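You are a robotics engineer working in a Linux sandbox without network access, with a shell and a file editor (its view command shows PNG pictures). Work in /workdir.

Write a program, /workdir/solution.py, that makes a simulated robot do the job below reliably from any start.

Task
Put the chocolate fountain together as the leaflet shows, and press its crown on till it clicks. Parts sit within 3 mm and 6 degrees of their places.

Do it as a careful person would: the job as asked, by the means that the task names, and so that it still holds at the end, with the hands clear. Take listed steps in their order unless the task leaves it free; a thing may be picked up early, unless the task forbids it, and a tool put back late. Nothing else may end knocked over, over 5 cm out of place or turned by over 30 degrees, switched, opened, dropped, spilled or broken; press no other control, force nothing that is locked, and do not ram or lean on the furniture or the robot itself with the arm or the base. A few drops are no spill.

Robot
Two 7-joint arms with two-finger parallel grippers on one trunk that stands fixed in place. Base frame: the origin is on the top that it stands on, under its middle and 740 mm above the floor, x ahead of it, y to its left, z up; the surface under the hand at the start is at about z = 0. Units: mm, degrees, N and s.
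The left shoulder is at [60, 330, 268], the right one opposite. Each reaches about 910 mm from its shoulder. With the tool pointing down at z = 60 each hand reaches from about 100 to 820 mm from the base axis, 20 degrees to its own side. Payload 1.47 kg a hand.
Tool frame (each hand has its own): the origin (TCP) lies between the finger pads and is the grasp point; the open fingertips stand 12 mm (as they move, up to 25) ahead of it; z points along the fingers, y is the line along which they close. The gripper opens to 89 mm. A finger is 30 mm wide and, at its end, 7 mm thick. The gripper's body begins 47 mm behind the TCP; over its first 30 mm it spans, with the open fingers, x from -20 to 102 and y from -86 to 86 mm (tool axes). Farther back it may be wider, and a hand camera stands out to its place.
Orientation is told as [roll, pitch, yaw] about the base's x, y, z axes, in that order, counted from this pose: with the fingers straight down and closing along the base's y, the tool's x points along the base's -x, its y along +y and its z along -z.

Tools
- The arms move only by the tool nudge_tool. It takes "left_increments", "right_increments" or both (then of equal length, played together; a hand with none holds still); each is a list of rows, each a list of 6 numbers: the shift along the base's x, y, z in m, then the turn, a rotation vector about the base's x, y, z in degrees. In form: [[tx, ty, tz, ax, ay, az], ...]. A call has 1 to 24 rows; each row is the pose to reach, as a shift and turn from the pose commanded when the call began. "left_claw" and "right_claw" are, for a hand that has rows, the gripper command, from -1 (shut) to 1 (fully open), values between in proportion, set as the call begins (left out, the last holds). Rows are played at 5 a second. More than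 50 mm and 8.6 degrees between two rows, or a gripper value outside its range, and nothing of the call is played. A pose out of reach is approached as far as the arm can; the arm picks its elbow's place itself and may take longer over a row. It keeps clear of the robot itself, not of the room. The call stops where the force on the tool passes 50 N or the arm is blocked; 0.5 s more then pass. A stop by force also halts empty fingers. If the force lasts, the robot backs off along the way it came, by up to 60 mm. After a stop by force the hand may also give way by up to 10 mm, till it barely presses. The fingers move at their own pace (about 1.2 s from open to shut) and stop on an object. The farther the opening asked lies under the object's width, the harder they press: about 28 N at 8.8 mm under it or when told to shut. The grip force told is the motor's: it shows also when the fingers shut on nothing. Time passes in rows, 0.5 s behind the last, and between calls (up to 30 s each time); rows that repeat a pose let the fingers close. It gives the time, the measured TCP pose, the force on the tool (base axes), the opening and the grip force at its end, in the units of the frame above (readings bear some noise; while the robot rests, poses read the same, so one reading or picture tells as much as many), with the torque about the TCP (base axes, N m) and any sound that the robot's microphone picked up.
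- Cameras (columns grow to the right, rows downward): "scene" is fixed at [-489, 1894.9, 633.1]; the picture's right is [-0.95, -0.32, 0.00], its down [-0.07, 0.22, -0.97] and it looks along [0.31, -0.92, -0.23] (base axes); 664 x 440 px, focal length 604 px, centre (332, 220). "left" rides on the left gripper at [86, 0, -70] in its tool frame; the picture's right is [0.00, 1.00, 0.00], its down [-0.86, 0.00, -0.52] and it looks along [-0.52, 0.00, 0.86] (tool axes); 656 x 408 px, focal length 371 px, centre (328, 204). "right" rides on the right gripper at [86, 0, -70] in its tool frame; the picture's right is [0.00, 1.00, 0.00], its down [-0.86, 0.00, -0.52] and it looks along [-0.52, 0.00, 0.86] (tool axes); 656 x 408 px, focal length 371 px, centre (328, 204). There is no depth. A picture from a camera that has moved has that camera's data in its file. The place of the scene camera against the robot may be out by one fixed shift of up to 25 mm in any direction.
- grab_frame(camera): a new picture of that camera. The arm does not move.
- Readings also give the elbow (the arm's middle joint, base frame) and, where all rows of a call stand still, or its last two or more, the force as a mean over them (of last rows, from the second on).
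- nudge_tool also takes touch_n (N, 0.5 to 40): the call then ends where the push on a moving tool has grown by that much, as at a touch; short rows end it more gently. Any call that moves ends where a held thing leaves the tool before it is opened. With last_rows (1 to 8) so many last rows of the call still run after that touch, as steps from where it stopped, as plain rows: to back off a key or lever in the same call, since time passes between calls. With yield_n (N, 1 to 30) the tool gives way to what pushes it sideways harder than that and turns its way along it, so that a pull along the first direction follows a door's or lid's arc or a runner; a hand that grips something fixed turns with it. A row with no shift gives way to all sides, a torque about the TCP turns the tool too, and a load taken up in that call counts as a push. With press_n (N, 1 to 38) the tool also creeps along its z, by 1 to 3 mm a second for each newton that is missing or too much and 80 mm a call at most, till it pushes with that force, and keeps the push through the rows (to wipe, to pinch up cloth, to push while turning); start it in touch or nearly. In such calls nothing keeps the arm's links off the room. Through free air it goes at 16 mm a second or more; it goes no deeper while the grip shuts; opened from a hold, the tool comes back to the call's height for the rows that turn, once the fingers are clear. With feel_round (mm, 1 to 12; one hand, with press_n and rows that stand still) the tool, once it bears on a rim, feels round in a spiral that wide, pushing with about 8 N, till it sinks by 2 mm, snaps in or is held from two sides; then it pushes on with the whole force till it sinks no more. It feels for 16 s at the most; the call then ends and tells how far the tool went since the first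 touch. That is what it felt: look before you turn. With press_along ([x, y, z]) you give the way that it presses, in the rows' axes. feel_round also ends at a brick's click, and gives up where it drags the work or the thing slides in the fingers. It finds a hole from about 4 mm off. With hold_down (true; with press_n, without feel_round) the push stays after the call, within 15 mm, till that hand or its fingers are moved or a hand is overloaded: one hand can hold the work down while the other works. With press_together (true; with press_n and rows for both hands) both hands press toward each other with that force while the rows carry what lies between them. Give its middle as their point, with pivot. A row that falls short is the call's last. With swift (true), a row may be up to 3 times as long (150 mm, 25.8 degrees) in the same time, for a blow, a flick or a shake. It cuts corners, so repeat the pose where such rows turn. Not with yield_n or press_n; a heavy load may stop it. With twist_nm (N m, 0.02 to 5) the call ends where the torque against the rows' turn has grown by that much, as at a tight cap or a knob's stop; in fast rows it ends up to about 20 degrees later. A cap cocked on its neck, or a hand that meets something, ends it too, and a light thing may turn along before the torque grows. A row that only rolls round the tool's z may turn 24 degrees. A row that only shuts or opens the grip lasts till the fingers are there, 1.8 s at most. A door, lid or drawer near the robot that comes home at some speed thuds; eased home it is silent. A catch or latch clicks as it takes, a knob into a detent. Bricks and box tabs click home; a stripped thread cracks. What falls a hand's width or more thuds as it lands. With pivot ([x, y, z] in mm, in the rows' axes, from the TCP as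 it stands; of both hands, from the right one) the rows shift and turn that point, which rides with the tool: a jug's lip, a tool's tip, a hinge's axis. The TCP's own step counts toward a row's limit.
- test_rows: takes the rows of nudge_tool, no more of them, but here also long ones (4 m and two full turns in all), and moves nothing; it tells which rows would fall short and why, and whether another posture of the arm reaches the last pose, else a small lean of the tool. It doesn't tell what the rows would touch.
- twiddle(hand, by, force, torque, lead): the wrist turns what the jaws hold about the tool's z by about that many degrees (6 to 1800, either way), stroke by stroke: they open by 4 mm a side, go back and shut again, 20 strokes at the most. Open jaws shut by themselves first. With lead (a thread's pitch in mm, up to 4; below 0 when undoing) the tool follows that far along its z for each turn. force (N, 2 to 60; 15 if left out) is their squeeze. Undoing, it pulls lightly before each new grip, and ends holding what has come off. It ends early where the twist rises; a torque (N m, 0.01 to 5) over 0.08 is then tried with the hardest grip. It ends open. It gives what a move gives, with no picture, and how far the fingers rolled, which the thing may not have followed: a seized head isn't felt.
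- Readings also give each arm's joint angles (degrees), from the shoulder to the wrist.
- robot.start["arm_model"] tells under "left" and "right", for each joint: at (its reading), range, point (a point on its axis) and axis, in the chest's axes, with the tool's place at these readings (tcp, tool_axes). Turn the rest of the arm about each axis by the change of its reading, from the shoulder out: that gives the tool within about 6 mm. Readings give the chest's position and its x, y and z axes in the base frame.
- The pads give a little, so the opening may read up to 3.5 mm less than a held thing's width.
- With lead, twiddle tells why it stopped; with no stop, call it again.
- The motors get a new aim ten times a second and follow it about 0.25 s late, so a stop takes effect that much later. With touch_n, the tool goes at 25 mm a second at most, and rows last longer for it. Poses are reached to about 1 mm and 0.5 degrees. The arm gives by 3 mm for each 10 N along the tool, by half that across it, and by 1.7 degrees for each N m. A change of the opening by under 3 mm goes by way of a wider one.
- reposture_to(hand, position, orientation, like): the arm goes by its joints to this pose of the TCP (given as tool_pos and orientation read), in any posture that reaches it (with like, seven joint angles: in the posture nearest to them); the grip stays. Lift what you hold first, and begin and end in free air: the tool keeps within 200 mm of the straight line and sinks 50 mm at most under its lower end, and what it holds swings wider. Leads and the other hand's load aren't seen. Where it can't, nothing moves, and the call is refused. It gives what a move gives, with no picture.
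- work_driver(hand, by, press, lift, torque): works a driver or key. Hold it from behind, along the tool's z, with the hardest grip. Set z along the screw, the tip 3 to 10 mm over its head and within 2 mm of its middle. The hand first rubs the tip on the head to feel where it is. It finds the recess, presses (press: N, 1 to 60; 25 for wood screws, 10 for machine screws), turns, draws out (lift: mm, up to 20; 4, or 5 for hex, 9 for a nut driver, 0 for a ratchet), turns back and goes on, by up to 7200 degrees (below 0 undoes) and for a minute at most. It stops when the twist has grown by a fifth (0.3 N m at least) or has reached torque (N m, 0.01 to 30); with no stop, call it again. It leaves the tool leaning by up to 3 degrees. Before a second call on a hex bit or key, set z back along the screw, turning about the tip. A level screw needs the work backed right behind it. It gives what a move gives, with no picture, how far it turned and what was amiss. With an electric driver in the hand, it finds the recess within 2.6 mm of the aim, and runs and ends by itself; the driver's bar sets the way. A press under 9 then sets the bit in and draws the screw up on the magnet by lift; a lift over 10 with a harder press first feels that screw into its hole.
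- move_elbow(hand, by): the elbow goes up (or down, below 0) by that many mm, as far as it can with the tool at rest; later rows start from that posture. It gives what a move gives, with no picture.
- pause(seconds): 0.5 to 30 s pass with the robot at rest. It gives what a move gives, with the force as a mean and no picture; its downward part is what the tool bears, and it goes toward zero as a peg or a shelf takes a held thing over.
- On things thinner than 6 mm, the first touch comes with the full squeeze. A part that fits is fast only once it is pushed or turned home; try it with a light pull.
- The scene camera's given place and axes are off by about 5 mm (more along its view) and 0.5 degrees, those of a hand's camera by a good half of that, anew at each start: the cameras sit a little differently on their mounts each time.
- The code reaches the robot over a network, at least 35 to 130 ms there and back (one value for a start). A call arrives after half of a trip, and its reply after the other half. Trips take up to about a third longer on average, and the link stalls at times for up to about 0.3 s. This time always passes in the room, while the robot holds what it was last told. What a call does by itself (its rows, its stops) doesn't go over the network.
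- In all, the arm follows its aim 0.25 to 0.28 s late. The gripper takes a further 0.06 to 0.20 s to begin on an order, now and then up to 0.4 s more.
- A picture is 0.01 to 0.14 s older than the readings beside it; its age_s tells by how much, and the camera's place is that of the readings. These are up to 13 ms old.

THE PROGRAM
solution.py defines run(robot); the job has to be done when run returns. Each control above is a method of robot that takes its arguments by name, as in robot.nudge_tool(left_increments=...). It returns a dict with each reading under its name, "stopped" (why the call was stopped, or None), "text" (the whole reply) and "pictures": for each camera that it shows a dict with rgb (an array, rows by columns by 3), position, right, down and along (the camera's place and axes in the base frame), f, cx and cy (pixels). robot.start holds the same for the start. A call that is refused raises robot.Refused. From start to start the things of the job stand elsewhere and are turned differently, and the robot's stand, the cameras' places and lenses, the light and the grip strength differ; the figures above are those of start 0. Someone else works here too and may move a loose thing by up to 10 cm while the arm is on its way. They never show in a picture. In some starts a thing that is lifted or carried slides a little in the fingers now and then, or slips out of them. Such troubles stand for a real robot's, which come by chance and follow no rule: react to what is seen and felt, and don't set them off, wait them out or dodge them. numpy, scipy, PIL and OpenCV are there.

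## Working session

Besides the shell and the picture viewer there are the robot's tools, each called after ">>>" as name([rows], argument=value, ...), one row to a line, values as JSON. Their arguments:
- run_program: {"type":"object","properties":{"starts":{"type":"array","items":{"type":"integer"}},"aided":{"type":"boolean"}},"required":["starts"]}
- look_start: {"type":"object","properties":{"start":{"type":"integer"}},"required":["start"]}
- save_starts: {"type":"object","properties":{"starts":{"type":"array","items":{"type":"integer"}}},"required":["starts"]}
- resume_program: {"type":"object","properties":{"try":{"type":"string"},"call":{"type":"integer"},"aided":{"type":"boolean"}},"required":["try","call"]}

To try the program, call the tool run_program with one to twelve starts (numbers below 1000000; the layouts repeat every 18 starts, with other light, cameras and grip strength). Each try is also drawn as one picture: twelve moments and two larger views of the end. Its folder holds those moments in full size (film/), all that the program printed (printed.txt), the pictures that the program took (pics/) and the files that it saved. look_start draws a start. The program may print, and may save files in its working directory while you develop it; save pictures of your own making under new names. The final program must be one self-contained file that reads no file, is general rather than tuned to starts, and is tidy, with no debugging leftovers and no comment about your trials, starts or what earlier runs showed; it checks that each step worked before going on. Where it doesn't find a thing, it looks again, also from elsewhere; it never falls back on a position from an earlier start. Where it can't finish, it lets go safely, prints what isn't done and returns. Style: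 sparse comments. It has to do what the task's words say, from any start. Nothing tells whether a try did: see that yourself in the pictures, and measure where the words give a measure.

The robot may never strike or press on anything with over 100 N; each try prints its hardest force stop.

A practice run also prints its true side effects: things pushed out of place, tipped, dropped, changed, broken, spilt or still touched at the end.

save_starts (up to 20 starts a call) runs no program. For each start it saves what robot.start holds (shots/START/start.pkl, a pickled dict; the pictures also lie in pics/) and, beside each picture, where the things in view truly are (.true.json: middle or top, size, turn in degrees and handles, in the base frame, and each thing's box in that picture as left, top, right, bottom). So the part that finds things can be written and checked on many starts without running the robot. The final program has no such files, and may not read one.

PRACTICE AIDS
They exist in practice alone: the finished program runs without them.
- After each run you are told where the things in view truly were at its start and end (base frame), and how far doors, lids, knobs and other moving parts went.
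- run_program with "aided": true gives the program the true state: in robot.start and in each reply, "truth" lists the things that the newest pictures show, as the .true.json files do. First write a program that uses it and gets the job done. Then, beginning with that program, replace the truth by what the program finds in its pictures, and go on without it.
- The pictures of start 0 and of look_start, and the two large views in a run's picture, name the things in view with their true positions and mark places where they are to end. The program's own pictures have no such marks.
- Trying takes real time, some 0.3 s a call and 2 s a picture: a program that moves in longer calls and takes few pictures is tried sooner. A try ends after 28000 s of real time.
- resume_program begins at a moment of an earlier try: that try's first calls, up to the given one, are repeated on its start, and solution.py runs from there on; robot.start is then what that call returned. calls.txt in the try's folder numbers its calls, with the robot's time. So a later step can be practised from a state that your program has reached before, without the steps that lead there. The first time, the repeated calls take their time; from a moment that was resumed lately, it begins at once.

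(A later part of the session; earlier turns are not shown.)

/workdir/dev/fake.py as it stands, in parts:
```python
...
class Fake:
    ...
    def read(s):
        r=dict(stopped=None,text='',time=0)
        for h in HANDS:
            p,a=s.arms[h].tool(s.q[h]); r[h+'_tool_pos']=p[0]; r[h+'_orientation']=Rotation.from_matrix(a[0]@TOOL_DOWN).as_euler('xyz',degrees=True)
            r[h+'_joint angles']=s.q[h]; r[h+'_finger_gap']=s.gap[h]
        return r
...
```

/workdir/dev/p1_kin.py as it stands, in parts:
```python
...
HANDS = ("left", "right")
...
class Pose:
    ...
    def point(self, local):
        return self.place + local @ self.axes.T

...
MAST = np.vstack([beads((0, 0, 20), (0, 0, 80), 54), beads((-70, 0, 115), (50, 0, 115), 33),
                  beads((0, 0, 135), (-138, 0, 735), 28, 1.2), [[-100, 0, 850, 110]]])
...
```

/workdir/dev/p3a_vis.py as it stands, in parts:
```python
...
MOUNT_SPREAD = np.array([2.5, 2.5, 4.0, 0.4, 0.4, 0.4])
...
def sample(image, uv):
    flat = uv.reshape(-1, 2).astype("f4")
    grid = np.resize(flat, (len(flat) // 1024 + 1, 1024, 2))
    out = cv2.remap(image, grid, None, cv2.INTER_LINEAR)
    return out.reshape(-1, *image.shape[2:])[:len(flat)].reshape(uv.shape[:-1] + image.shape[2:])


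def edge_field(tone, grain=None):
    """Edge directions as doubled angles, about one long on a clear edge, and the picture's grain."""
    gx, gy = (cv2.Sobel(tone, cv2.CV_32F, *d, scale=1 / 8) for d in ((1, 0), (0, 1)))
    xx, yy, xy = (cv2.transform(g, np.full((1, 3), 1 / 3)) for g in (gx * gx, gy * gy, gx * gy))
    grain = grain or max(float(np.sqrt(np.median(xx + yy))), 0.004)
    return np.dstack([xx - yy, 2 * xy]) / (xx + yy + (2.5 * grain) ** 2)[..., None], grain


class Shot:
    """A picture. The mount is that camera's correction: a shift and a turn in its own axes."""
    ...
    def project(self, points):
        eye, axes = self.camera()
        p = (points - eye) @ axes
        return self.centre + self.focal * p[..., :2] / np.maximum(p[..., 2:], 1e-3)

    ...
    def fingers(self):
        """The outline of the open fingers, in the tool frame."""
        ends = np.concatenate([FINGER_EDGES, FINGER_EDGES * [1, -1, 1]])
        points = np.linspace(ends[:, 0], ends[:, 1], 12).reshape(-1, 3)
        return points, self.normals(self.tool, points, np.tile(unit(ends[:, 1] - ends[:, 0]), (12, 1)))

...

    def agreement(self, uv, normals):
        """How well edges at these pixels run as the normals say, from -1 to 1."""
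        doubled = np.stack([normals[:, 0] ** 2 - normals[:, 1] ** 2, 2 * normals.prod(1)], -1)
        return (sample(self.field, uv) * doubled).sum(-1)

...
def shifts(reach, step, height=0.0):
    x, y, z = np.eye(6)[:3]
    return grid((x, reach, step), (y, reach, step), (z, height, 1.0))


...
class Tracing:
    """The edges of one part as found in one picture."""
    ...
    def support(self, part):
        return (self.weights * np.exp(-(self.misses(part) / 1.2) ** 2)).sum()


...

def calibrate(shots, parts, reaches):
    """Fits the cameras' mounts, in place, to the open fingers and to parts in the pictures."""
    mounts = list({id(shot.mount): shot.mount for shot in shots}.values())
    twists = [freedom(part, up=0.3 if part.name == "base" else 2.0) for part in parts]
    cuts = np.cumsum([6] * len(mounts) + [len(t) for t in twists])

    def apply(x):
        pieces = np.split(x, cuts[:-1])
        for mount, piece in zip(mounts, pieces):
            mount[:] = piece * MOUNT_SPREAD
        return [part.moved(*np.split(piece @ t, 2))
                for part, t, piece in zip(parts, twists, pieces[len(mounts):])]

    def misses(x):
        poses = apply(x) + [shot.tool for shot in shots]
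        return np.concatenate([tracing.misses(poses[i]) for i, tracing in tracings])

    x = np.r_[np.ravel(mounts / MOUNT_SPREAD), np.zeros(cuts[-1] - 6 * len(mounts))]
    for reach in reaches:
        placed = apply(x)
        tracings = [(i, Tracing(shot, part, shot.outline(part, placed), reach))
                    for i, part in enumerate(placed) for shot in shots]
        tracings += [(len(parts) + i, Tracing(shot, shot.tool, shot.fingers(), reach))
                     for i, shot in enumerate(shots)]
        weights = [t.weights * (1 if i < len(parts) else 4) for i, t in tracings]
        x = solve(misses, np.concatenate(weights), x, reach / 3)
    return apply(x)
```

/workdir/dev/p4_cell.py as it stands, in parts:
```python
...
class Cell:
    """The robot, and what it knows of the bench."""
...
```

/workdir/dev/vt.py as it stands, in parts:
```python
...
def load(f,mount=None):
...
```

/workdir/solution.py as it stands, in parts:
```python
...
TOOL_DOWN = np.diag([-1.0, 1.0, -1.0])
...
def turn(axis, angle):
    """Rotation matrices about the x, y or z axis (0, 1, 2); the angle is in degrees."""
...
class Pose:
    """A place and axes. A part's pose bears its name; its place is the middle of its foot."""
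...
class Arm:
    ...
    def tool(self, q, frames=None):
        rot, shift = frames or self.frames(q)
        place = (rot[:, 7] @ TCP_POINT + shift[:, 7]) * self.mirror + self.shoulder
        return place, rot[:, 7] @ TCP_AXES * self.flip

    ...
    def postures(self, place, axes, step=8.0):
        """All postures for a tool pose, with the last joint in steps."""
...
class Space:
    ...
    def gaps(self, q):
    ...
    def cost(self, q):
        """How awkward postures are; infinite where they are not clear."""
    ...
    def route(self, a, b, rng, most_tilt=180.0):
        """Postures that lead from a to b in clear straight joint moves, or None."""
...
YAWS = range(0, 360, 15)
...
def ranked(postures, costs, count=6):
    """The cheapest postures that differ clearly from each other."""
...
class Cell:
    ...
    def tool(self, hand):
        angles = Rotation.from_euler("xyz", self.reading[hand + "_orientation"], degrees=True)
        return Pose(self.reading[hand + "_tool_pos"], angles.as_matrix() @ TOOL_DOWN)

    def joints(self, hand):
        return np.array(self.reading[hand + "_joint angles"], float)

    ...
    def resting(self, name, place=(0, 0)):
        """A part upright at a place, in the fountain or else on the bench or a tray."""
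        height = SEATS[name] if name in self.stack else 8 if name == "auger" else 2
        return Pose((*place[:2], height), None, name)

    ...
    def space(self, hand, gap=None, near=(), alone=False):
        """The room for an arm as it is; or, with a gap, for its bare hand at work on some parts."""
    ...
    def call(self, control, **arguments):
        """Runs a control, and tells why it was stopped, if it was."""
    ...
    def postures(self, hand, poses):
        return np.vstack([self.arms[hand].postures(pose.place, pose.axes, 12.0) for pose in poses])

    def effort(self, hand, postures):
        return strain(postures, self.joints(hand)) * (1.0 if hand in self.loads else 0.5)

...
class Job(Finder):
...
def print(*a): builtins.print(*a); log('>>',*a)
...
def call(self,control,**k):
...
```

```bash
cd /workdir && grep -n "reposture" runs/015_start8/calls.txt | cut -c1-330 | sed -n 8,22p; echo;  grep -n "reposture" runs/015_start11/calls.txt | cut -c1-330 | sed -n 14,40p; cat dev/fake.py
```

```text
19:19 37.8 s reposture_to
23:23 41.8 s reposture_to
24:24 43.4 s reposture_to
38:38 64.1 s reposture_to
39:39 66.1 s reposture_to
40:40 68.6 s reposture_to
41:41 70.5 s reposture_to
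51:51 89.6 s reposture_to
52:52 92.4 s reposture_to
66:66 111.6 s reposture_to
67:67 113.4 s reposture_to
80:80 139.7 s reposture_to
81:81 142.0 s reposture_to
95:95 160.2 s reposture_to
96:96 161.5 s reposture_to

44:44 62.0 s reposture_to
48:48 65.3 s reposture_to
49:49 67.6 s reposture_to
50:50 69.2 s reposture_to
51:51 71.3 s reposture_to
65:65 90.7 s reposture_to
66:66 92.5 s reposture_to
67:67 93.9 s reposture_to
71:71 104.1 s reposture_to
72:72 108.2 s reposture_to
74:74 113.6 s reposture_to
78:78 117.6 s reposture_to
82:82 121.7 s reposture_to
83:83 128.5 s reposture_to
84:84 130.9 s reposture_to
88:88 140.8 s reposture_to
import pickle,json,sys,time,glob
for f in sorted(glob.glob('/workdir/dev/p[0-9]*.py')): exec(open(f).read())
np.set_printoptions(precision=1,suppress=True,linewidth=200)
class Fake:
    class Refused(Exception): pass
    def __init__(s,n):
        s.start=pickle.load(open(f'/workdir/shots/{n}/start.pkl','rb')); s.arms={h:Arm(h,s.start) for h in HANDS}
        s.q={h:np.array(s.start[h+'_joint angles']) for h in HANDS}; s.gap={h:89. for h in HANDS}; s.n=0; s.job=None
    def read(s):
        r=dict(stopped=None,text='',time=0)
        for h in HANDS:
            p,a=s.arms[h].tool(s.q[h]); r[h+'_tool_pos']=p[0]; r[h+'_orientation']=Rotation.from_matrix(a[0]@TOOL_DOWN).as_euler('xyz',degrees=True)
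            r[h+'_joint angles']=s.q[h]; r[h+'_finger_gap']=s.gap[h]
        return r
    def reposture_to(s,hand,like,**k): s.q[hand]=np.array(like); s.n+=1; return s.read()
    def pause(s,**k): return s.read()
    def nudge_tool(s,**k):
        for h in HANDS:
            if h+'_claw' in k: s.gap[h]=(k[h+'_claw']+1)*44.5 or s.width
            if h+'_increments' in k:
                r=np.array(k[h+'_increments'][-1]); p,a=s.arms[h].tool(s.q[h])
                q=s.arms[h].follow(s.q[h],p[0]+r[:3]*1000,from_vector(r[3:])@a[0],6)[0,-1]
                if s.arms[h].slack(q)<2: print('  !! limit',h,q)
                else: s.q[h]=q
        return s.read()
def layout(n):
    T={}
    for c in ('scene','left','right'):
        for t in json.load(open(f'/workdir/shots/{n}/pics/000_{c}.true.json'))['things']: T[t['name']]=t
    P={}
    for m in SHAPES:
        for k,t in T.items():
            if m in k and 'tray' not in k: P[m]=Pose([*t['centre'][:2],t['foot_top_z'][0]],None,m)
    P.setdefault('column',Pose([160,380,0],None,'column'))
    return P
class J(Job):
    def look(s,h): return None
    def watch(s,h,n,*a): return None
    def spot(s,shots,p,r): return p
    def check_load(s,*a): pass
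    def aim(s,h): pass
    def engage(s,h,w): s.swivel(h,55);s.swivel(h,55)
    def hunt(s,n,*a): raise Hopeless('lost '+n)
    def survey(s):
        for hand, x, y, yaws in SURVEY: s.view(hand, (x,y,0),[440],yaws,[-31])
        s.parts=s.P
    def take(s,n):
        s.robot.width=GRIPS[n].width; h=super().take(n); s.log.append(f'{n[:4]}:{h[0]}'); return h
    def travel(s,h,Q,c):
        n=s.robot.n; super().travel(h,Q,c)
        if s.robot.n-n>1: s.log.append(f'via{s.robot.n-n-1}')
    def arrive(s,h,Q,c,p=None):
        if p is not None and len(c): s.log.append(f'{c.min():.1f}')
        super().arrive(h,Q,c,p)
    def park(s,h,*a): s.log.append('P'+h[0]); super().park(h,*a)
def trial(n,seed):
    r=Fake(n); j=J(r); j.P=layout(n); j.log=[]; t0=time.time()
    if seed:
        g=np.random.default_rng(seed*100+n)
        for m in ['base',g.choice([k for k in j.P if k not in('auger','base')])]:
            for _ in range(200):
                a=g.random()*6.28; p=j.P[m].moved(np.array([np.cos(a),np.sin(a),0])*g.uniform(50,100)); R=SHAPES[m].radius+(14 if m=='base' else 0)
                obs=[(q.place[:2],q.shape.radius) for k,q in j.P.items() if k!=m]+[((0,0),75),((60,330),70),((60,-330),70)]
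                if all(np.linalg.norm(p.place[:2]-c)>R+rr+3 for c,rr in obs) and 30<p.place[0]<490-R and p.place[1]>-560: j.P[m]=p; j.log.append(f'{m}{p.place[:2]}'); break
    try: j.assemble(); ok='ok'
    except Hopeless as e: ok='FAIL '+str(e)
    print(n,seed,ok,f'{time.time()-t0:.0f}s moves {r.n}',' '.join(j.log),flush=True)
if __name__=='__main__':
    for n in eval(sys.argv[1]): trial(n,int(sys.argv[2]))
```

```bash
cd /workdir && cat > dev/x_exp.py <<'E'

def run(robot):
    import pickle
    st=pickle.load(open('/workdir/shots/11/start.pkl','rb'))
    robot.start['arm_model']=st['arm_model']
    job=Job(robot); arm=job.arms['left']
    np.set_printoptions(precision=0,suppress=True,linewidth=200)
    a=job.joints('left'); print(a, job.joints('right'), job.tool('left').place)
    job.loads['left']=Pose((0,0,29),TOOL_DOWN,'basin')
    job.parts={n:job.resting(n,p) for n,p in {'base':(170,-5),'auger':(196,186),'column':(204,447),'large tier':(353,-220),'medium tier':(227,-317),'small tier':(215,-195),'crown':(92,-189)}.items()}
    def go(q):
        place,axes=arm.tool(q); ang=Rotation.from_matrix(axes[0]@TOOL_DOWN).as_euler('xyz',degrees=True)
        try:
            job.call('reposture_to',hand='left',position=place[0].tolist(),orientation=ang.tolist(),like=q.tolist()); print('ok',q,job.joints('left'),job.reading['time'],job.space('left').gaps(q)); return True
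        except robot.Refused as e: print('refused',q,place[0],job.space('left').gaps(q),e); return False
    poses=[Pose((x,y,z),turn(2,yaw)@job.loads['left'].axes.T) for yaw in YAWS[::3] for x,y,z in ((330,340,380),(360,200,420),(260,520,380),(280,300,520))]
    Q=job.postures('left',poses); c=job.space('left').cost(Q)
    for g in ranked(Q,c+job.effort('left',Q)):
        r=job.space('left').route(a,g,job.rng,110); print('goal',g,r)
        if r: 
            for f in (1,.8,.6,.4,.2,.1):
                if go(a+(r[0]-a)*f): break
            for k in range(1,6): go(a+(r[0]-a)*k/5)
            break
E
cat dev/p[0-9]*.py dev/x_exp.py > solution.py
```

```text
(no output)
```

>>> resume_program(try="015_start11", call=88, aided=true)

```text
start 11: the program ran to its end; ended at 140 s after 9 calls; force stops 0; side effects: cf basin is still touched; picture: runs/016_start11/film.png
truly, at the start (base frame, mm): fountain base middle [170.0, -5.0, 45.0], turned 139.0 degrees; fountain basin middle [321.0, 276.0, 23.0], turned 95.0 degrees; auger middle [196.0, 186.0, 81.0], turned 95.0 degrees; fountain column middle [204.0, 447.0, 73.0], turned 7.0 degrees; large tier middle [353.0, -220.0, 23.0], turned 90.0 degrees; medium tier middle [227.0, -317.0, 23.0], turned 90.0 degrees; small tier middle [215.0, -195.0, 23.0], turned 90.0 degrees; fountain crown middle [92.0, -189.0, 14.0], turned -75.0 degrees; orange t-shirt middle [568.0, -403.0, 36.0]; fountain leaflet middle [560.0, 27.0, 133.0], turned -90.0 degrees; tier tray middle [295.0, -265.0, 6.0], turned -90.0 degrees; basin tray middle [282.0, 268.0, 12.0], turned -85.0 degrees
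truly, at the end (base frame, mm): fountain base middle [170.0, -5.0, 45.0], turned 139.0 degrees; fountain basin middle [530.0, 282.0, 416.0], turned 119.0 degrees; auger middle [196.0, 186.0, 81.0], turned 95.0 degrees; fountain column middle [204.0, 447.0, 73.0], turned 7.0 degrees; large tier middle [353.0, -220.0, 23.0], turned 90.0 degrees; medium tier middle [227.0, -317.0, 23.0], turned 90.0 degrees; small tier middle [215.0, -195.0, 23.0], turned 90.0 degrees; fountain crown middle [92.0, -189.0, 14.0], turned -75.0 degrees; fountain leaflet middle [560.0, 27.0, 133.0], turned -90.0 degrees; tier tray middle [295.0, -265.0, 6.0], turned -90.0 degrees; orange t-shirt middle [568.0, -403.0, 36.0]; green t-shirt middle [561.0, 417.0, 32.0]
truly, parts that move: second window sash turns from 0 (shut) to 80 (open) degrees: 0 at the start, 0 to 0 on the way, 0 at the end
[ -32.  -70.   38.  151. -124.  -16. -112.] [  5.  -7.  15. 121.  21.  83.  44.] [423. 211. 376.]
goal [ 62. -30. -26. 110. -13.  98. -52.] [array([ 22., -32.,   1., 141., -82.,  47., -92.]), array([ 62., -30., -26., 110., -13.,  98., -52.])]
refused [ 22. -32.   1. 141. -82.  47. -92.] [521. 277. 419.] [[218. 614.  41. 154. 190. 208.]] it found no way there; nothing moved
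refused [ 11. -39.   8. 143. -90.  35. -96.] [504. 252. 474.] [[218. 620.  70. 143. 189. 199.]] it found no way there; nothing moved
refused [   0.  -47.   16.  145.  -99.   22. -100.] [478. 222. 500.] [[218. 620. 106. 133. 178. 185.]] it found no way there; nothing moved
ok [ -10.  -55.   23.  147. -107.   10. -104.] [ -10.  -54.   23.  147. -108.   10. -104.] 134.5 [[218. 598. 137. 124. 161. 165.]]
ok [ -21.  -63.   31.  149. -116.   -3. -108.] [ -21.  -62.   31.  149. -116.   -2. -108.] 135.6 [[218. 589. 144. 117. 121. 136.]]
ok [ -10.  -55.   23.  147. -107.   10. -104.] [ -10.  -55.   23.  147. -107.   10. -105.] 136.6 [[218. 598. 137. 124. 161. 165.]]
ok [   0.  -47.   16.  145.  -99.   22. -100.] [   0.  -47.   16.  144.  -99.   22. -101.] 137.8 [[218. 620. 106. 133. 178. 185.]]
ok [ 11. -39.   8. 143. -90.  35. -96.] [ 11. -39.   8. 142. -90.  34. -96.] 138.8 [[218. 620.  70. 143. 189. 199.]]
ok [ 22. -32.   1. 141. -82.  47. -92.] [ 21. -32.   2. 140. -82.  47. -93.] 139.9 [[218. 614.  41. 154. 190. 208.]]
```

```bash
cd /workdir && python - <<'E'
import re
p='dev/p3a_vis.py'; s=open(p).read()
s=s.replace('''def calibrate(shots, parts, reaches):''','''def find_fingers(shot):
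    """Shifts the camera's mount, in place, to where the open fingers' outline fits best."""
    points, normals = shot.fingers()
    moves = shifts(10, 0.5, 14)[:, :3]
    uv = shot.project(shot.tool.point(points[::2]) - (moves @ shot.nominal.axes.T)[:, None])
    bold = edge_field(shot.tone, 0.04)[0]
    shot.mount[:3] += moves[shot.agreement(uv, normals[::2], bold).sum(1).argmax()]


def calibrate(shots, parts, reaches):''')
s=s.replace('''    def agreement(self, uv, normals):''','''    def agreement(self, uv, normals, field=None):''')
s=s.replace('''(sample(self.field, uv) * doubled)''','''(sample(self.field if field is None else field, uv) * doubled)''')
open(p,'w').write(s)
E
ls shots; cat > dev/u2.py <<'E'
exec(open('/workdir/dev/vt.py').read())
def sup(s): 
    return Tracing(s,s.tool,s.fingers(),2).support(s.tool)/120
out=[]
for n in sorted(int(x.split('/')[-1]) for x in glob.glob('/workdir/shots/*')):
    st=pickle.load(open(f'/workdir/shots/{n}/start.pkl','rb'))
    class R: start=st
    c=Cell(R); line=f'{n:5d}'
    for h in HANDS:
        a=Shot(st['pictures'][h],c.tool(h),np.zeros(6),MAST); calibrate([a],[],(16,10,5,3,2))
        b=Shot(st['pictures'][h],c.tool(h),np.zeros(6),MAST); t0=time.time(); find_fingers(b); m0=b.mount[:3].copy(); t=time.time()-t0; calibrate([b],[],(5,3,2))
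        line+=f' | {sup(a):.2f} {sup(b):.2f} d {np.abs(a.mount-b.mount).max():.1f} '+str(b.mount.round(1))
        out.append(b.mount)
    print(line)
print(t,np.mean(out,0),np.std(out,0))
E
python dev/u2.py
```

```text
0
1
10
11
12
13
14
15
16
17
2
3
4
5
6
7
8
9
    0 | 0.92 0.92 d 0.0 [-0.6  0.4 -7.4  0.  -0.1  0.3] | 0.89 0.89 d 0.0 [ 0.4 -0.8 -4.4  0.3 -0.2 -0.1]
    1 | 0.88 0.88 d 0.0 [-0.8  0.  -0.1 -0.3 -0.1 -0. ] | 0.87 0.87 d 0.0 [ 2.4 -1.9 -5.1  0.3  0.2 -0. ]
    2 | 0.93 0.93 d 0.0 [-0.4  0.1 -4.2  0.2  0.3  0.3] | 0.91 0.90 d 0.0 [ 0.6 -2.1 -1.1 -0.  -0.4 -0. ]
    3 | 0.87 0.87 d 0.0 [-1.1 -0.3 -0.2 -0.3 -0.3  0.2] | 0.91 0.91 d 0.0 [ 0.6 -1.2 -4.   0.4 -0.4  0.2]
    4 | 0.89 0.89 d 0.0 [ 0.  -0.4  0.6 -0.5  0.1  0. ] | 0.86 0.85 d 0.1 [ 2.5  2.2 -1.6 -0.3 -0.1  0.2]
    5 | 0.87 0.87 d 0.0 [-0.6 -1.7 -3.8  0.6  0.1  0. ] | 0.92 0.92 d 0.0 [ 1.  -2.   2.2  0.  -0.2  0.2]
    6 | 0.82 0.82 d 0.0 [ 0.4  1.8 -3.1 -0.2  0.   0.1] | 0.85 0.85 d 0.0 [-0.3 -1.6  3.8 -0.4 -0.4  0.3]
    7 | 0.50 0.88 d 4.5 [-1.9 -1.   3.7 -0.2 -0.3  0.1] | 0.93 0.93 d 0.0 [ 0.2 -0.8  2.1 -0.2 -0.3 -0.1]
    8 | 0.95 0.94 d 0.0 [-0.1  0.5 -5.1 -0.   0.3 -0. ] | 0.91 0.91 d 0.0 [-0.5  2.2 -2.3 -0.5 -0.7 -0. ]
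    9 | 0.90 0.89 d 0.1 [-0.3 -1.5  2.2 -0.2  0.1  0.2] | 0.82 0.82 d 0.0 [ 0.2  1.1  4.6 -0.5 -0.4  0. ]
   10 | 0.85 0.85 d 0.0 [ 1.9 -0.3 -0.5 -0.1  0.8 -0.4] | 0.91 0.91 d 0.0 [ 0.5 -1.7  4.5 -0.3 -0.  -0.2]
   11 | 0.90 0.90 d 0.0 [-1.1 -1.5 -1.   0.2 -0.2 -0.1] | 0.37 0.85 d 2.8 [ 2.1 -0.2  5.  -0.4  0.1 -0.3]
   12 | 0.91 0.91 d 0.0 [ 1.7  0.2 -5.7  0.2  0.4 -0.1] | 0.91 0.90 d 0.1 [-0.5 -1.7 -3.3  0.3 -0.6 -0.1]
   13 | 0.76 0.76 d 0.0 [ 1.4  0.8  1.1 -0.7  0.3 -0.1] | 0.87 0.87 d 0.0 [ 0.1  0.   1.6 -0.3 -0.5 -0.3]
   14 | 0.94 0.94 d 0.0 [-0.9  1.5 -3.  -0.2  0.2  0.1] | 0.92 0.92 d 0.0 [ 0.5  0.6 -3.2  0.  -0.3  0.1]
   15 | 0.88 0.88 d 0.0 [-0.1  1.5  0.8 -0.4  0.1 -0.2] | 0.88 0.88 d 0.0 [ 0.2  0.7  2.  -0.5 -0.4  0. ]
   16 | 0.80 0.90 d 1.0 [-0.7 -0.5  1.6 -0.3 -0.   0.2] | 0.88 0.88 d 0.1 [-0.8  1.6  0.  -0.5 -0.7 -0.1]
   17 | 0.86 0.86 d 0.0 [-0.6  1.2  1.8 -0.4  0.   0.1] | 0.91 0.91 d 0.0 [-0.6  2.6 -4.6 -0.2 -0.5  0.2]
0.2268528938293457 [ 0.13 -0.06 -0.72 -0.16 -0.11  0.02] [1.03 1.32 3.26 0.31 0.32 0.18]
```

>>> save_starts(starts=[100,101,102,103,104,105,106,107,108,109,110,111,112,113,114,115,116,117,118,119])

```text
shots/100: start.pkl, pics/000_scene.true.json, pics/000_right.true.json, pics/000_left.true.json
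shots/101: start.pkl, pics/000_scene.true.json, pics/000_right.true.json, pics/000_left.true.json
shots/102: start.pkl, pics/000_scene.true.json, pics/000_right.true.json, pics/000_left.true.json
shots/103: start.pkl, pics/000_scene.true.json, pics/000_right.true.json, pics/000_left.true.json
shots/104: start.pkl, pics/000_scene.true.json, pics/000_right.true.json, pics/000_left.true.json
shots/105: start.pkl, pics/000_scene.true.json, pics/000_right.true.json, pics/000_left.true.json
shots/106: start.pkl, pics/000_scene.true.json, pics/000_right.true.json, pics/000_left.true.json
shots/107: start.pkl, pics/000_scene.true.json, pics/000_right.true.json, pics/000_left.true.json
shots/108: start.pkl, pics/000_scene.true.json, pics/000_right.true.json, pics/000_left.true.json
shots/109: start.pkl, pics/000_scene.true.json, pics/000_right.true.json, pics/000_left.true.json
shots/110: start.pkl, pics/000_scene.true.json, pics/000_right.true.json, pics/000_left.true.json
shots/111: start.pkl, pics/000_scene.true.json, pics/000_right.true.json, pics/000_left.true.json
shots/112: start.pkl, pics/000_scene.true.json, pics/000_right.true.json, pics/000_left.true.json
shots/113: start.pkl, pics/000_scene.true.json, pics/000_right.true.json, pics/000_left.true.json
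shots/114: start.pkl, pics/000_scene.true.json, pics/000_right.true.json, pics/000_left.true.json
shots/115: start.pkl, pics/000_scene.true.json, pics/000_right.true.json, pics/000_left.true.json
shots/116: start.pkl, pics/000_scene.true.json, pics/000_right.true.json, pics/000_left.true.json
shots/117: start.pkl, pics/000_scene.true.json, pics/000_right.true.json, pics/000_left.true.json
shots/118: start.pkl, pics/000_scene.true.json, pics/000_right.true.json, pics/000_left.true.json
shots/119: start.pkl, pics/000_scene.true.json, pics/000_right.true.json, pics/000_left.true.json
```

```bash
cd /workdir && python dev/u2.py | tail -21
```

```text
  100 | 0.81 0.81 d 0.1 [-0.5  0.3 -6.4  0.   0.   0.5] | 0.86 0.86 d 0.0 [ 1.9  0.7 -0.6 -0.5 -0.3 -0.2]
  101 | 0.87 0.87 d 0.1 [ 0.6  2.  -1.5 -0.3  0.4 -0.1] | 0.91 0.92 d 0.1 [ 0.1 -0.2 -2.7  0.1 -0.2  0. ]
  102 | 0.81 0.81 d 0.0 [ 2.3 -1.8  1.2 -0.3  0.6  0.3] | 0.90 0.90 d 0.0 [ 0.4  0.5 -7.7  0.4 -0.1  0.1]
  103 | 0.89 0.88 d 0.1 [-0.7 -0.8  1.  -0.3  0.   0.2] | 0.86 0.86 d 0.1 [ 1.2 -1.3 -0.3  0.1 -0.1  0.2]
  104 | 0.87 0.87 d 0.0 [ 0.4 -0.   2.8 -0.5  0.3  0.1] | 0.93 0.93 d 0.0 [ 0.5 -1.2 -3.2  0.3 -0.4 -0.2]
  105 | 0.93 0.93 d 0.0 [-0.9  0.3 -3.7  0.2 -0.1  0.4] | 0.89 0.52 d 9.1 [-5.4 -0.5 -8.2 -0.1  0.  -0.1]
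  106 | 0.85 0.85 d 0.0 [-0.8 -0.2  2.1 -0.2  0.2 -0.1] | 0.87 0.87 d 0.0 [ 0.5 -2.2  0.   0.1 -0.2 -0.2]
  107 | 0.91 0.90 d 0.0 [-0.6 -1.9 -2.8  0.5 -0.1 -0. ] | 0.86 0.44 d 9.5 [-6.4 -4.6 -4.9  0.   0.1 -0.6]
  108 | 0.88 0.88 d 0.0 [-0.4 -0.7  3.8 -0.5  0.3  0.1] | 0.93 0.93 d 0.0 [ 1.3  0.6 -2.5 -0.3 -0.1  0.1]
  109 | 0.79 0.82 d 0.7 [ 0.1 -2.8 -0.5  0.6  0.3  0. ] | 0.90 0.90 d 0.0 [ 0.7 -0.4  2.4 -0.3 -0.2  0. ]
  110 | 0.78 0.78 d 0.0 [ 0.1  0.2  6.4 -0.5 -0.1 -0.4] | 0.89 0.90 d 0.0 [ 2.6 -0.4 -2.4  0.1  0.2 -0.2]
  111 | 0.50 0.82 d 4.9 [ 1.5 -1.8  6.9 -0.3  0.5  0. ] | 0.58 0.84 d 5.4 [ 3.4 -0.  -0.4  0.2  0.4 -0.1]
  112 | 0.90 0.90 d 0.0 [-1.9 -0.9  1.5 -0.2 -0.1 -0. ] | 0.92 0.92 d 0.0 [ 0.4  1.1  0.  -0.5 -0.2 -0. ]
  113 | 0.93 0.93 d 0.0 [ 0.7 -0.6  0.6 -0.2  0.6  0. ] | 0.92 0.92 d 0.0 [ 0.3  1.8 -0.7 -0.5  0.   0.1]
  114 | 0.88 0.88 d 0.0 [-1.  -0.2 -0.9 -0.3  0.1  0.2] | 0.89 0.89 d 0.0 [ 1.4  0.2  0.4 -0.2  0.1 -0. ]
  115 | 0.49 0.84 d 5.8 [-2.5  1.9 -0.3 -0.4 -0.4 -0.1] | 0.54 0.89 d 5.2 [-1.2  1.9  2.2 -0.6 -0.4  0.2]
  116 | 0.95 0.95 d 0.0 [ 0.2 -0.9 -0.6 -0.1  0.4 -0.2] | 0.85 0.85 d 0.0 [ 0.  -1.1  0.3 -0.3 -0.4  0.2]
  117 | 0.88 0.88 d 0.0 [ 0.4 -0.9 -0.1 -0.2  0.2 -0.1] | 0.78 0.79 d 0.0 [-0.5 -3.7  4.2  0.2 -0.5 -0.1]
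  118 | 0.75 0.75 d 0.0 [ 0.7 -1.4  6.7 -0.7  0.   0.3] | 0.90 0.90 d 0.0 [ 0.3  2.   0.5 -0.6 -0.1  0.1]
  119 | 0.82 0.82 d 0.0 [-0.9  2.   2.3 -0.4  0.2 -0.1] | 0.78 0.77 d 0.1 [ 0.4 -2.4  8.1 -0.6 -0.3  0.2]
0.22617244720458984 [ 0.05 -0.26 -0.3  -0.17 -0.04  0.02] [1.46 1.44 3.45 0.31 0.3  0.19]
```

```bash
cd /workdir && python - <<'E'
p='dev/p3a_vis.py'; s=open(p).read()
a=s.index('def find_fingers(shot)'); b=s.index('def calibrate(shots')
s=s[:a]+s[b:]
s=s.replace('''    def agreement(self, uv, normals, field=None):''','''    def agreement(self, uv, normals):''')
s=s.replace('''(sample(self.field if field is None else field, uv) * doubled)''','''(sample(self.field, uv) * doubled)''')
s+='''

def find_mount(shots):
    """Fits one camera's mount, in place, to the open fingers alone, trying several first guesses."""
    mount, moves, merit = shots[0].mount, shifts(9, 0.5, 14)[:, :3], 0.0
    mount[:] = 0
    for shot in shots:
        points, normals = shot.fingers()
        uv = shot.project(shot.tool.point(points[::2]) - (moves @ shot.nominal.axes.T)[:, None])
        merit = merit + shot.agreement(uv, normals[::2]).mean(1) / len(shots)
    merit -= 0.01 * ((moves / MOUNT_SPREAD[:3]) ** 2).sum(1)
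    fits = []
    for _ in range(10):
        guess = moves[merit.argmax()]
        merit[np.linalg.norm((moves - guess) * [1, 1, 0.5], axis=1) < 1.3] = -np.inf
        mount[:] = np.r_[guess, 0, 0, 0]
        calibrate(shots, [], (5, 3, 2))
        fits.append((sum(Tracing(shot, shot.tool, shot.fingers(), 2).support(shot.tool)
                         for shot in shots), mount.copy()))
    mount[:] = max(fits, key=lambda f: f[0])[1]
'''
open(p,'w').write(s)
p='dev/u2.py'; s=open(p).read()
s=s.replace("find_fingers(b); m0=b.mount[:3].copy(); t=time.time()-t0; calibrate([b],[],(5,3,2))","find_mount([b]); t=time.time()-t0")
s=s.replace("    print(line)","    if min(sups)<0.8 or max(ds)>0.2: print(line)").replace("line=f'{n:5d}'","line=f'{n:5d}'; sups=[]; ds=[]").replace("        out.append","        sups.append(sup(b)); ds.append(np.abs(a.mount-b.mount).max()); out.append")
open(p,'w').write(s)
E
python dev/u2.py
```

```text
    7 | 0.50 0.88 d 4.5 [-1.9 -1.   3.7 -0.2 -0.3  0.1] | 0.93 0.94 d 0.0 [ 0.3 -0.8  2.1 -0.2 -0.4 -0.1]
   11 | 0.90 0.90 d 0.0 [-1.1 -1.5 -1.   0.3 -0.2 -0.1] | 0.37 0.85 d 2.8 [ 2.1 -0.2  5.  -0.4  0.1 -0.3]
   13 | 0.76 0.76 d 0.0 [ 1.4  0.8  1.1 -0.7  0.3 -0.1] | 0.87 0.87 d 0.0 [ 0.1  0.   1.6 -0.3 -0.5 -0.3]
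   16 | 0.80 0.90 d 1.0 [-0.7 -0.5  1.6 -0.3 -0.   0.2] | 0.88 0.88 d 0.1 [-0.8  1.6  0.  -0.5 -0.7 -0.1]
  100 | 0.81 0.84 d 0.6 [-1.2  0.4 -6.2  0.2  0.2  0.1] | 0.86 0.86 d 0.0 [ 1.9  0.7 -0.6 -0.5 -0.3 -0.2]
  109 | 0.79 0.83 d 0.7 [ 0.1 -2.8 -0.5  0.6  0.3 -0. ] | 0.90 0.90 d 0.0 [ 0.7 -0.4  2.4 -0.3 -0.2  0. ]
  110 | 0.78 0.78 d 0.0 [ 0.1  0.2  6.4 -0.5 -0.1 -0.4] | 0.89 0.90 d 0.0 [ 2.6 -0.4 -2.4  0.1  0.2 -0.2]
  111 | 0.50 0.82 d 4.9 [ 1.5 -1.8  6.9 -0.3  0.5  0. ] | 0.58 0.84 d 5.4 [ 3.4 -0.  -0.4  0.2  0.4 -0.1]
  115 | 0.49 0.85 d 5.8 [-2.5  1.9 -0.3 -0.4 -0.4 -0.1] | 0.54 0.89 d 5.2 [-1.2  1.9  2.2 -0.6 -0.4  0.2]
  117 | 0.88 0.90 d 0.7 [-0.2 -1.   0.1 -0.1  0.3 -0.4] | 0.78 0.79 d 0.0 [-0.5 -3.7  4.2  0.2 -0.5 -0.1]
  118 | 0.75 0.75 d 0.0 [ 0.7 -1.4  6.7 -0.7  0.   0.3] | 0.90 0.90 d 0.0 [ 0.3  2.   0.5 -0.6 -0.1  0.1]
  119 | 0.82 0.82 d 0.0 [-0.9  2.   2.3 -0.4  0.2 -0.1] | 0.78 0.77 d 0.0 [ 0.4 -2.4  8.1 -0.6 -0.3  0.2]
0.23894786834716797 [ 0.17 -0.23 -0.05 -0.17 -0.05  0.01] [1.09 1.39 3.33 0.32 0.31 0.18]
```

```bash
cd /workdir && grep -h "~aim" runs/01[345]_start*/log.txt | grep -v "base\[" | awk '{for(i=1;i<=NF;i++) if($i=="share") printf "%s/%s ", $(i+1), $(i+3)} NR%2==0{printf "| "}' | fold -w 200; echo; grep -B12 "fountain has moved" runs/015_start6/log.txt | cut -c1-200;  grep -B14 "not where" runs/015_start6/log.txt runs/015_start10/log.txt -h| cut -c1-200; grep -A28 "add(auger" runs/015_start10/log.txt | tail -30 | cut -c1-200
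```

```text
0.62/166 0.62/166 | 0.68/67 0.68/67 | 0.68/69 0.68/69 | 0.60/145 0.60/145 | 0.55/114 0.55/114 | 0.58/86 0.58/86 | 0.53/58 0.36/71 | 0.65/180 0.66/180 | 0.69/68 0.74/67 | 0.75/71 0.75/71 | 0.29/148 0.4
3/148 | 0.45/145 0.44/146 | 0.45/116 0.41/126 | 0.57/87 0.58/87 | 0.58/54 0.46/71 | 0.69/190 0.61/190 | 0.50/72 0.63/71 | 0.55/146 0.55/146 | 0.61/113 0.61/113 | 0.66/87 0.49/80 | 0.75/44 0.75/44 | 0.
63/184 0.63/183 | 0.66/178 0.66/178 | 0.52/92 0.46/95 | 0.60/145 0.60/145 | 0.59/114 0.60/114 | 0.66/86 0.56/86 | 0.86/56 0.86/56 | 0.64/186 0.64/186 | 0.00/4 0.33/19 | 0.00/9 0.27/29 | 0.00/8 0.30/23
 | 0.00/8 0.24/15 | 0.00/8 0.26/21 | 0.00/8 0.27/22 | 0.00/7 0.29/22 | 0.00/8 0.30/22 | 0.63/181 0.63/181 | 0.66/185 0.66/185 | 0.63/184 0.63/184 | 0.67/94 0.67/94 | 0.59/144 0.59/144 | 0.50/114 0.50/
114 | 0.62/86 0.62/85 | 0.48/42 0.53/42 | 0.67/187 0.63/185 | 0.67/190 0.66/190 | 0.61/66 0.69/66 | 0.72/67 0.72/67 | 0.31/145 0.34/146 | 0.40/145 0.40/145 | 0.41/113 0.37/116 | 0.56/87 0.52/87 | 0.50
/44 0.50/42 | 0.58/60 0.38/63 | 0.62/181 0.62/181 | 0.61/102 0.63/102 | 0.52/149 0.52/149 | 0.57/120 0.50/116 | 0.61/87 0.61/87 | 0.66/60 0.66/60 | 0.63/176 0.63/176 | 0.66/94 0.66/94 | 0.65/145 0.65/
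145 | 0.54/113 0.54/113 | 0.63/85 0.63/85 | 0.75/53 0.75/53 | 
    ~check_load #55 large tier[402.8, -270.1, 4.7]t0.5 share 0.63 n 430 err [-0.4 -0.   0.7] tilt 0 yaw 90.0
    nud r [402.1, -261.7, 133.7] [-0.4, 42.1, 89.6] F [-0.1, -0.1, -1.8] gap 52.9  foot [ 402.4 -270.9   84.4]   
  [230] bring(right)
    [230] park(left,.)
      rep l [260.7, 519.6, 379.6] [-0.1, 14.9, 90.0] F [0.1, -0.1, 0.2] gap 59.9 [10, -42, -39, 117, -11, 103, -112]    
    rep r [473.9, -187.8, 276.9] [-5.3, 56.1, 105.7] F [0.5, 0.1, -0.8] gap 52.9 [102, 7, -60, 117, -46, 86, 127] foot [ 483.4 -206.6  231.4]   
    rep r [358.7, -22.9, 294.0] [0.3, 42.1, 105.0] F [0.4, 0.8, -0.3] gap 52.9 [113, 23, -62, 95, -14, 99, 124] foot [360.9 -31.8 244.7]   
  [235] insert(right)
    [235] aim(right)
      ~check_load #56 large tier[360.5, -32.0, 244.6]t1.0 share 0.60 n 429 err [-0.3  0.3  0.6] tilt 1 yaw 105.0
      ~aim #56 column[359.9, -31.4, 60.0]t0.0 share 0.31 n 145 err [ 0.9 -0.4  0. ] tilt 0 yaw 85.0
      ~aim #56 column[357.7, -30.7, 60.0]t0.0 share 0.34 n 146 err [-1.3  0.3  0. ] tilt 0 yaw 85.0
>> Trying again: the fountain has moved.
[136] add(column)
  [136] take(column)
    [136] reach_for(column)
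      rep l [208.4, 301.8, 225.5] [-0.1, 29.8, 15.1] F [-0.1, -0.8, 0.4] gap 35.6 [37, -48, -31, 151, -6, 98, -144]    
      nud l [208.4, 301.8, 225.5] [-0.1, 29.8, 15.1] F [-0.7, 0.0, -0.9] gap 59.6     
    [142] watch(left,column)
      ~watch #31 column[208.4, 300.0, -0.0]t0.4 share 0.37 n 270 err [ 2.5 -1.5 -4. ] tilt 0 yaw 70.0
      ~watch #32 column[205.6, 301.1, 4.5]t0.2 share 0.55 n 274 err [-0.1  0.1  0.5] tilt 0 yaw 70.0
      ~watch #33 column[208.8, 300.0, 1.2]t0.5 share 0.37 n 267 err [ 2.6 -1.6 -2.8] tilt 0 yaw 70.0
      ~watch #34 column[205.3, 301.2, 4.4]t0.4 share 0.56 n 274 err [-0.3  0.2  0.4] tilt 0 yaw 70.0
      ~watch #35 column[208.1, 300.1, 2.8]t0.5 share 0.38 n 272 err [ 2.3 -1.6 -1.2] tilt 0 yaw 70.0
      ~watch #36 column[205.2, 301.2, 4.4]t0.4 share 0.56 n 274 err [-0.3  0.2  0.4] tilt 0 yaw 70.0
      ~watch #37 column[208.3, 300.1, 0.1]t0.5 share 0.36 n 269 err [ 2.5 -1.5 -3.9] tilt 0 yaw 70.0
      ~watch #38 column[205.2, 301.2, 4.4]t0.4 share 0.55 n 274 err [-0.3  0.2  0.4] tilt 0 yaw 70.0
>> Trying again: the column is not where it was.
--
    [87] reach_for(auger)
      [87] park(left,.)
        rep l [260.0, 520.4, 379.9] [-0.1, 15.0, -44.9] F [0.0, 0.2, 0.7] gap 52.6 [42, -55, -36, 120, -40, 119, 141]    
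      rep r [223.5, 274.7, 243.3] [0.0, 0.1, -165.0] F [0.8, -0.2, 0.6] gap 88.9 [-79, -38, 138, 70, 24, 81, 47]    
      nud r [222.6, 274.9, 243.4] [0.0, 0.1, -165.0] F [0.3, 0.3, 0.2] gap 36.0     
    [96] watch(right,auger)
      ~watch #20 auger[221.4, 274.6, 9.9]t0.5 share 0.45 n 165 err [ 1.  -0.1  1.9] tilt 0 yaw 88.0
      ~watch #21 auger[220.3, 274.2, 6.9]t0.3 share 0.43 n 164 err [-0.5 -0.5 -1.1] tilt 0 yaw 88.0
      ~watch #22 auger[221.5, 275.0, 10.0]t0.4 share 0.42 n 165 err [0.9 0.1 2. ] tilt 0 yaw 88.0
      ~watch #23 auger[220.3, 274.1, 6.9]t0.3 share 0.44 n 164 err [-0.5 -0.6 -1.1] tilt 0 yaw 88.0
      ~watch #24 auger[221.2, 274.5, 9.8]t0.5 share 0.43 n 166 err [ 0.8 -0.1  1.8] tilt 0 yaw 88.0
      ~watch #25 auger[220.1, 274.0, 5.9]t0.2 share 0.42 n 166 err [-0.9 -0.7 -2.1] tilt 0 yaw 88.0
      ~watch #26 auger[220.9, 274.5, 8.9]t0.3 share 0.41 n 165 err [ 0.2 -0.3  0.9] tilt 0 yaw 88.0
      ~watch #27 auger[220.3, 274.0, 6.8]t0.3 share 0.44 n 164 err [-0.5 -0.6 -1.2] tilt 0 yaw 88.0
>> Trying again: the auger is not where it was.
[110] back_off(right)
[110] add(auger)
  [110] hunt(auger)
    [110] park(right,.)
      rep r [360.3, -200.4, 419.8] [0.0, 14.7, 44.8] F [0.0, -0.1, 0.0] gap 36.0 [-59, -38, 54, 97, 20, 115, 128]    
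    rep l [210.6, 238.8, 315.3] [-0.3, 31.2, -105.4] F [-0.2, 0.6, -0.8] gap 52.6 [68, -46, -3, 141, -22, 109, 138]    
    [115] candidates(.,auger)
      = auger[515.6, 141.0, 8.0]t0.1 auger[501.2, 146.4, 10.0]t0.1 auger[526.6, 137.6, 6.0]t0.1 true [221.0, 275.0, 81.0]
    [115] confirm(auger[515.6, 141.0, 8.0]t0.1)
      rep l [475.9, 209.8, 285.4] [-0.1, 0.1, -59.9] F [0.2, 1.0, -0.4] gap 52.6 [45, -10, -27, 117, -4, 72, 140]    
      [118] candidates(.,auger)
        = true [221.0, 275.0, 81.0]
      ~confirm #29 auger[521.7, 137.1, 9.0]t0.3 share 0.21 n 145 err [ 300.5 -138.2    1. ] tilt 0 yaw 88.0
      = None
    [118] confirm(auger[501.2, 146.4, 10.0]t0.1)
      rep l [461.5, 215.0, 286.8] [0.0, 0.0, -59.9] F [0.1, 0.1, 0.4] gap 52.6 [41, -13, -22, 120, -5, 72, 140]    
      [121] candidates(.,auger)
        = true [221.0, 275.0, 81.0]
      ~confirm #30 auger[507.9, 150.6, 9.1]t0.3 share 0.22 n 149 err [ 287.3 -124.6    1.1] tilt 0 yaw 88.0
      = None
    rep l [164.6, 177.0, 297.1] [0.1, 44.8, -120.1] F [-0.1, 0.5, 0.4] gap 52.6 [66, -33, 18, 139, -19, 107, 138]    
    [125] candidates(.,auger)
      = auger[221.1, 273.8, 5.6]t0.4 auger[542.6, 132.7, 8.0]t0.1 auger[510.7, 143.4, 9.0]t0.1 true [221.0, 275.0, 81.0]
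    [125] confirm(auger[221.1, 273.8, 5.6]t0.4)
      [125] park(right,.)
        rep r [330.5, -340.2, 379.9] [0.1, 14.9, 90.3] F [0.4, 0.3, 0.1] gap 36.0 [-7, -39, 12, 126, -8, 93, 91]    
      rep l [185.6, 142.0, 309.4] [0.1, 60.1, -104.9] F [-0.8, 0.6, -0.2] gap 52.6 [3, -29, 69, 124, -14, 112, 133]    
      rep l [185.2, 141.5, 249.0] [0.2, 60.3, -104.8] F [-0.3, -0.5, -0.7] gap 52.6 [-2, -26, 78, 130, -12, 105, 139]    
      [133] candidates(.,auger)
        = auger[220.6, 274.8, 7.1]t0.1 true [221.0, 275.0, 81.0]
```

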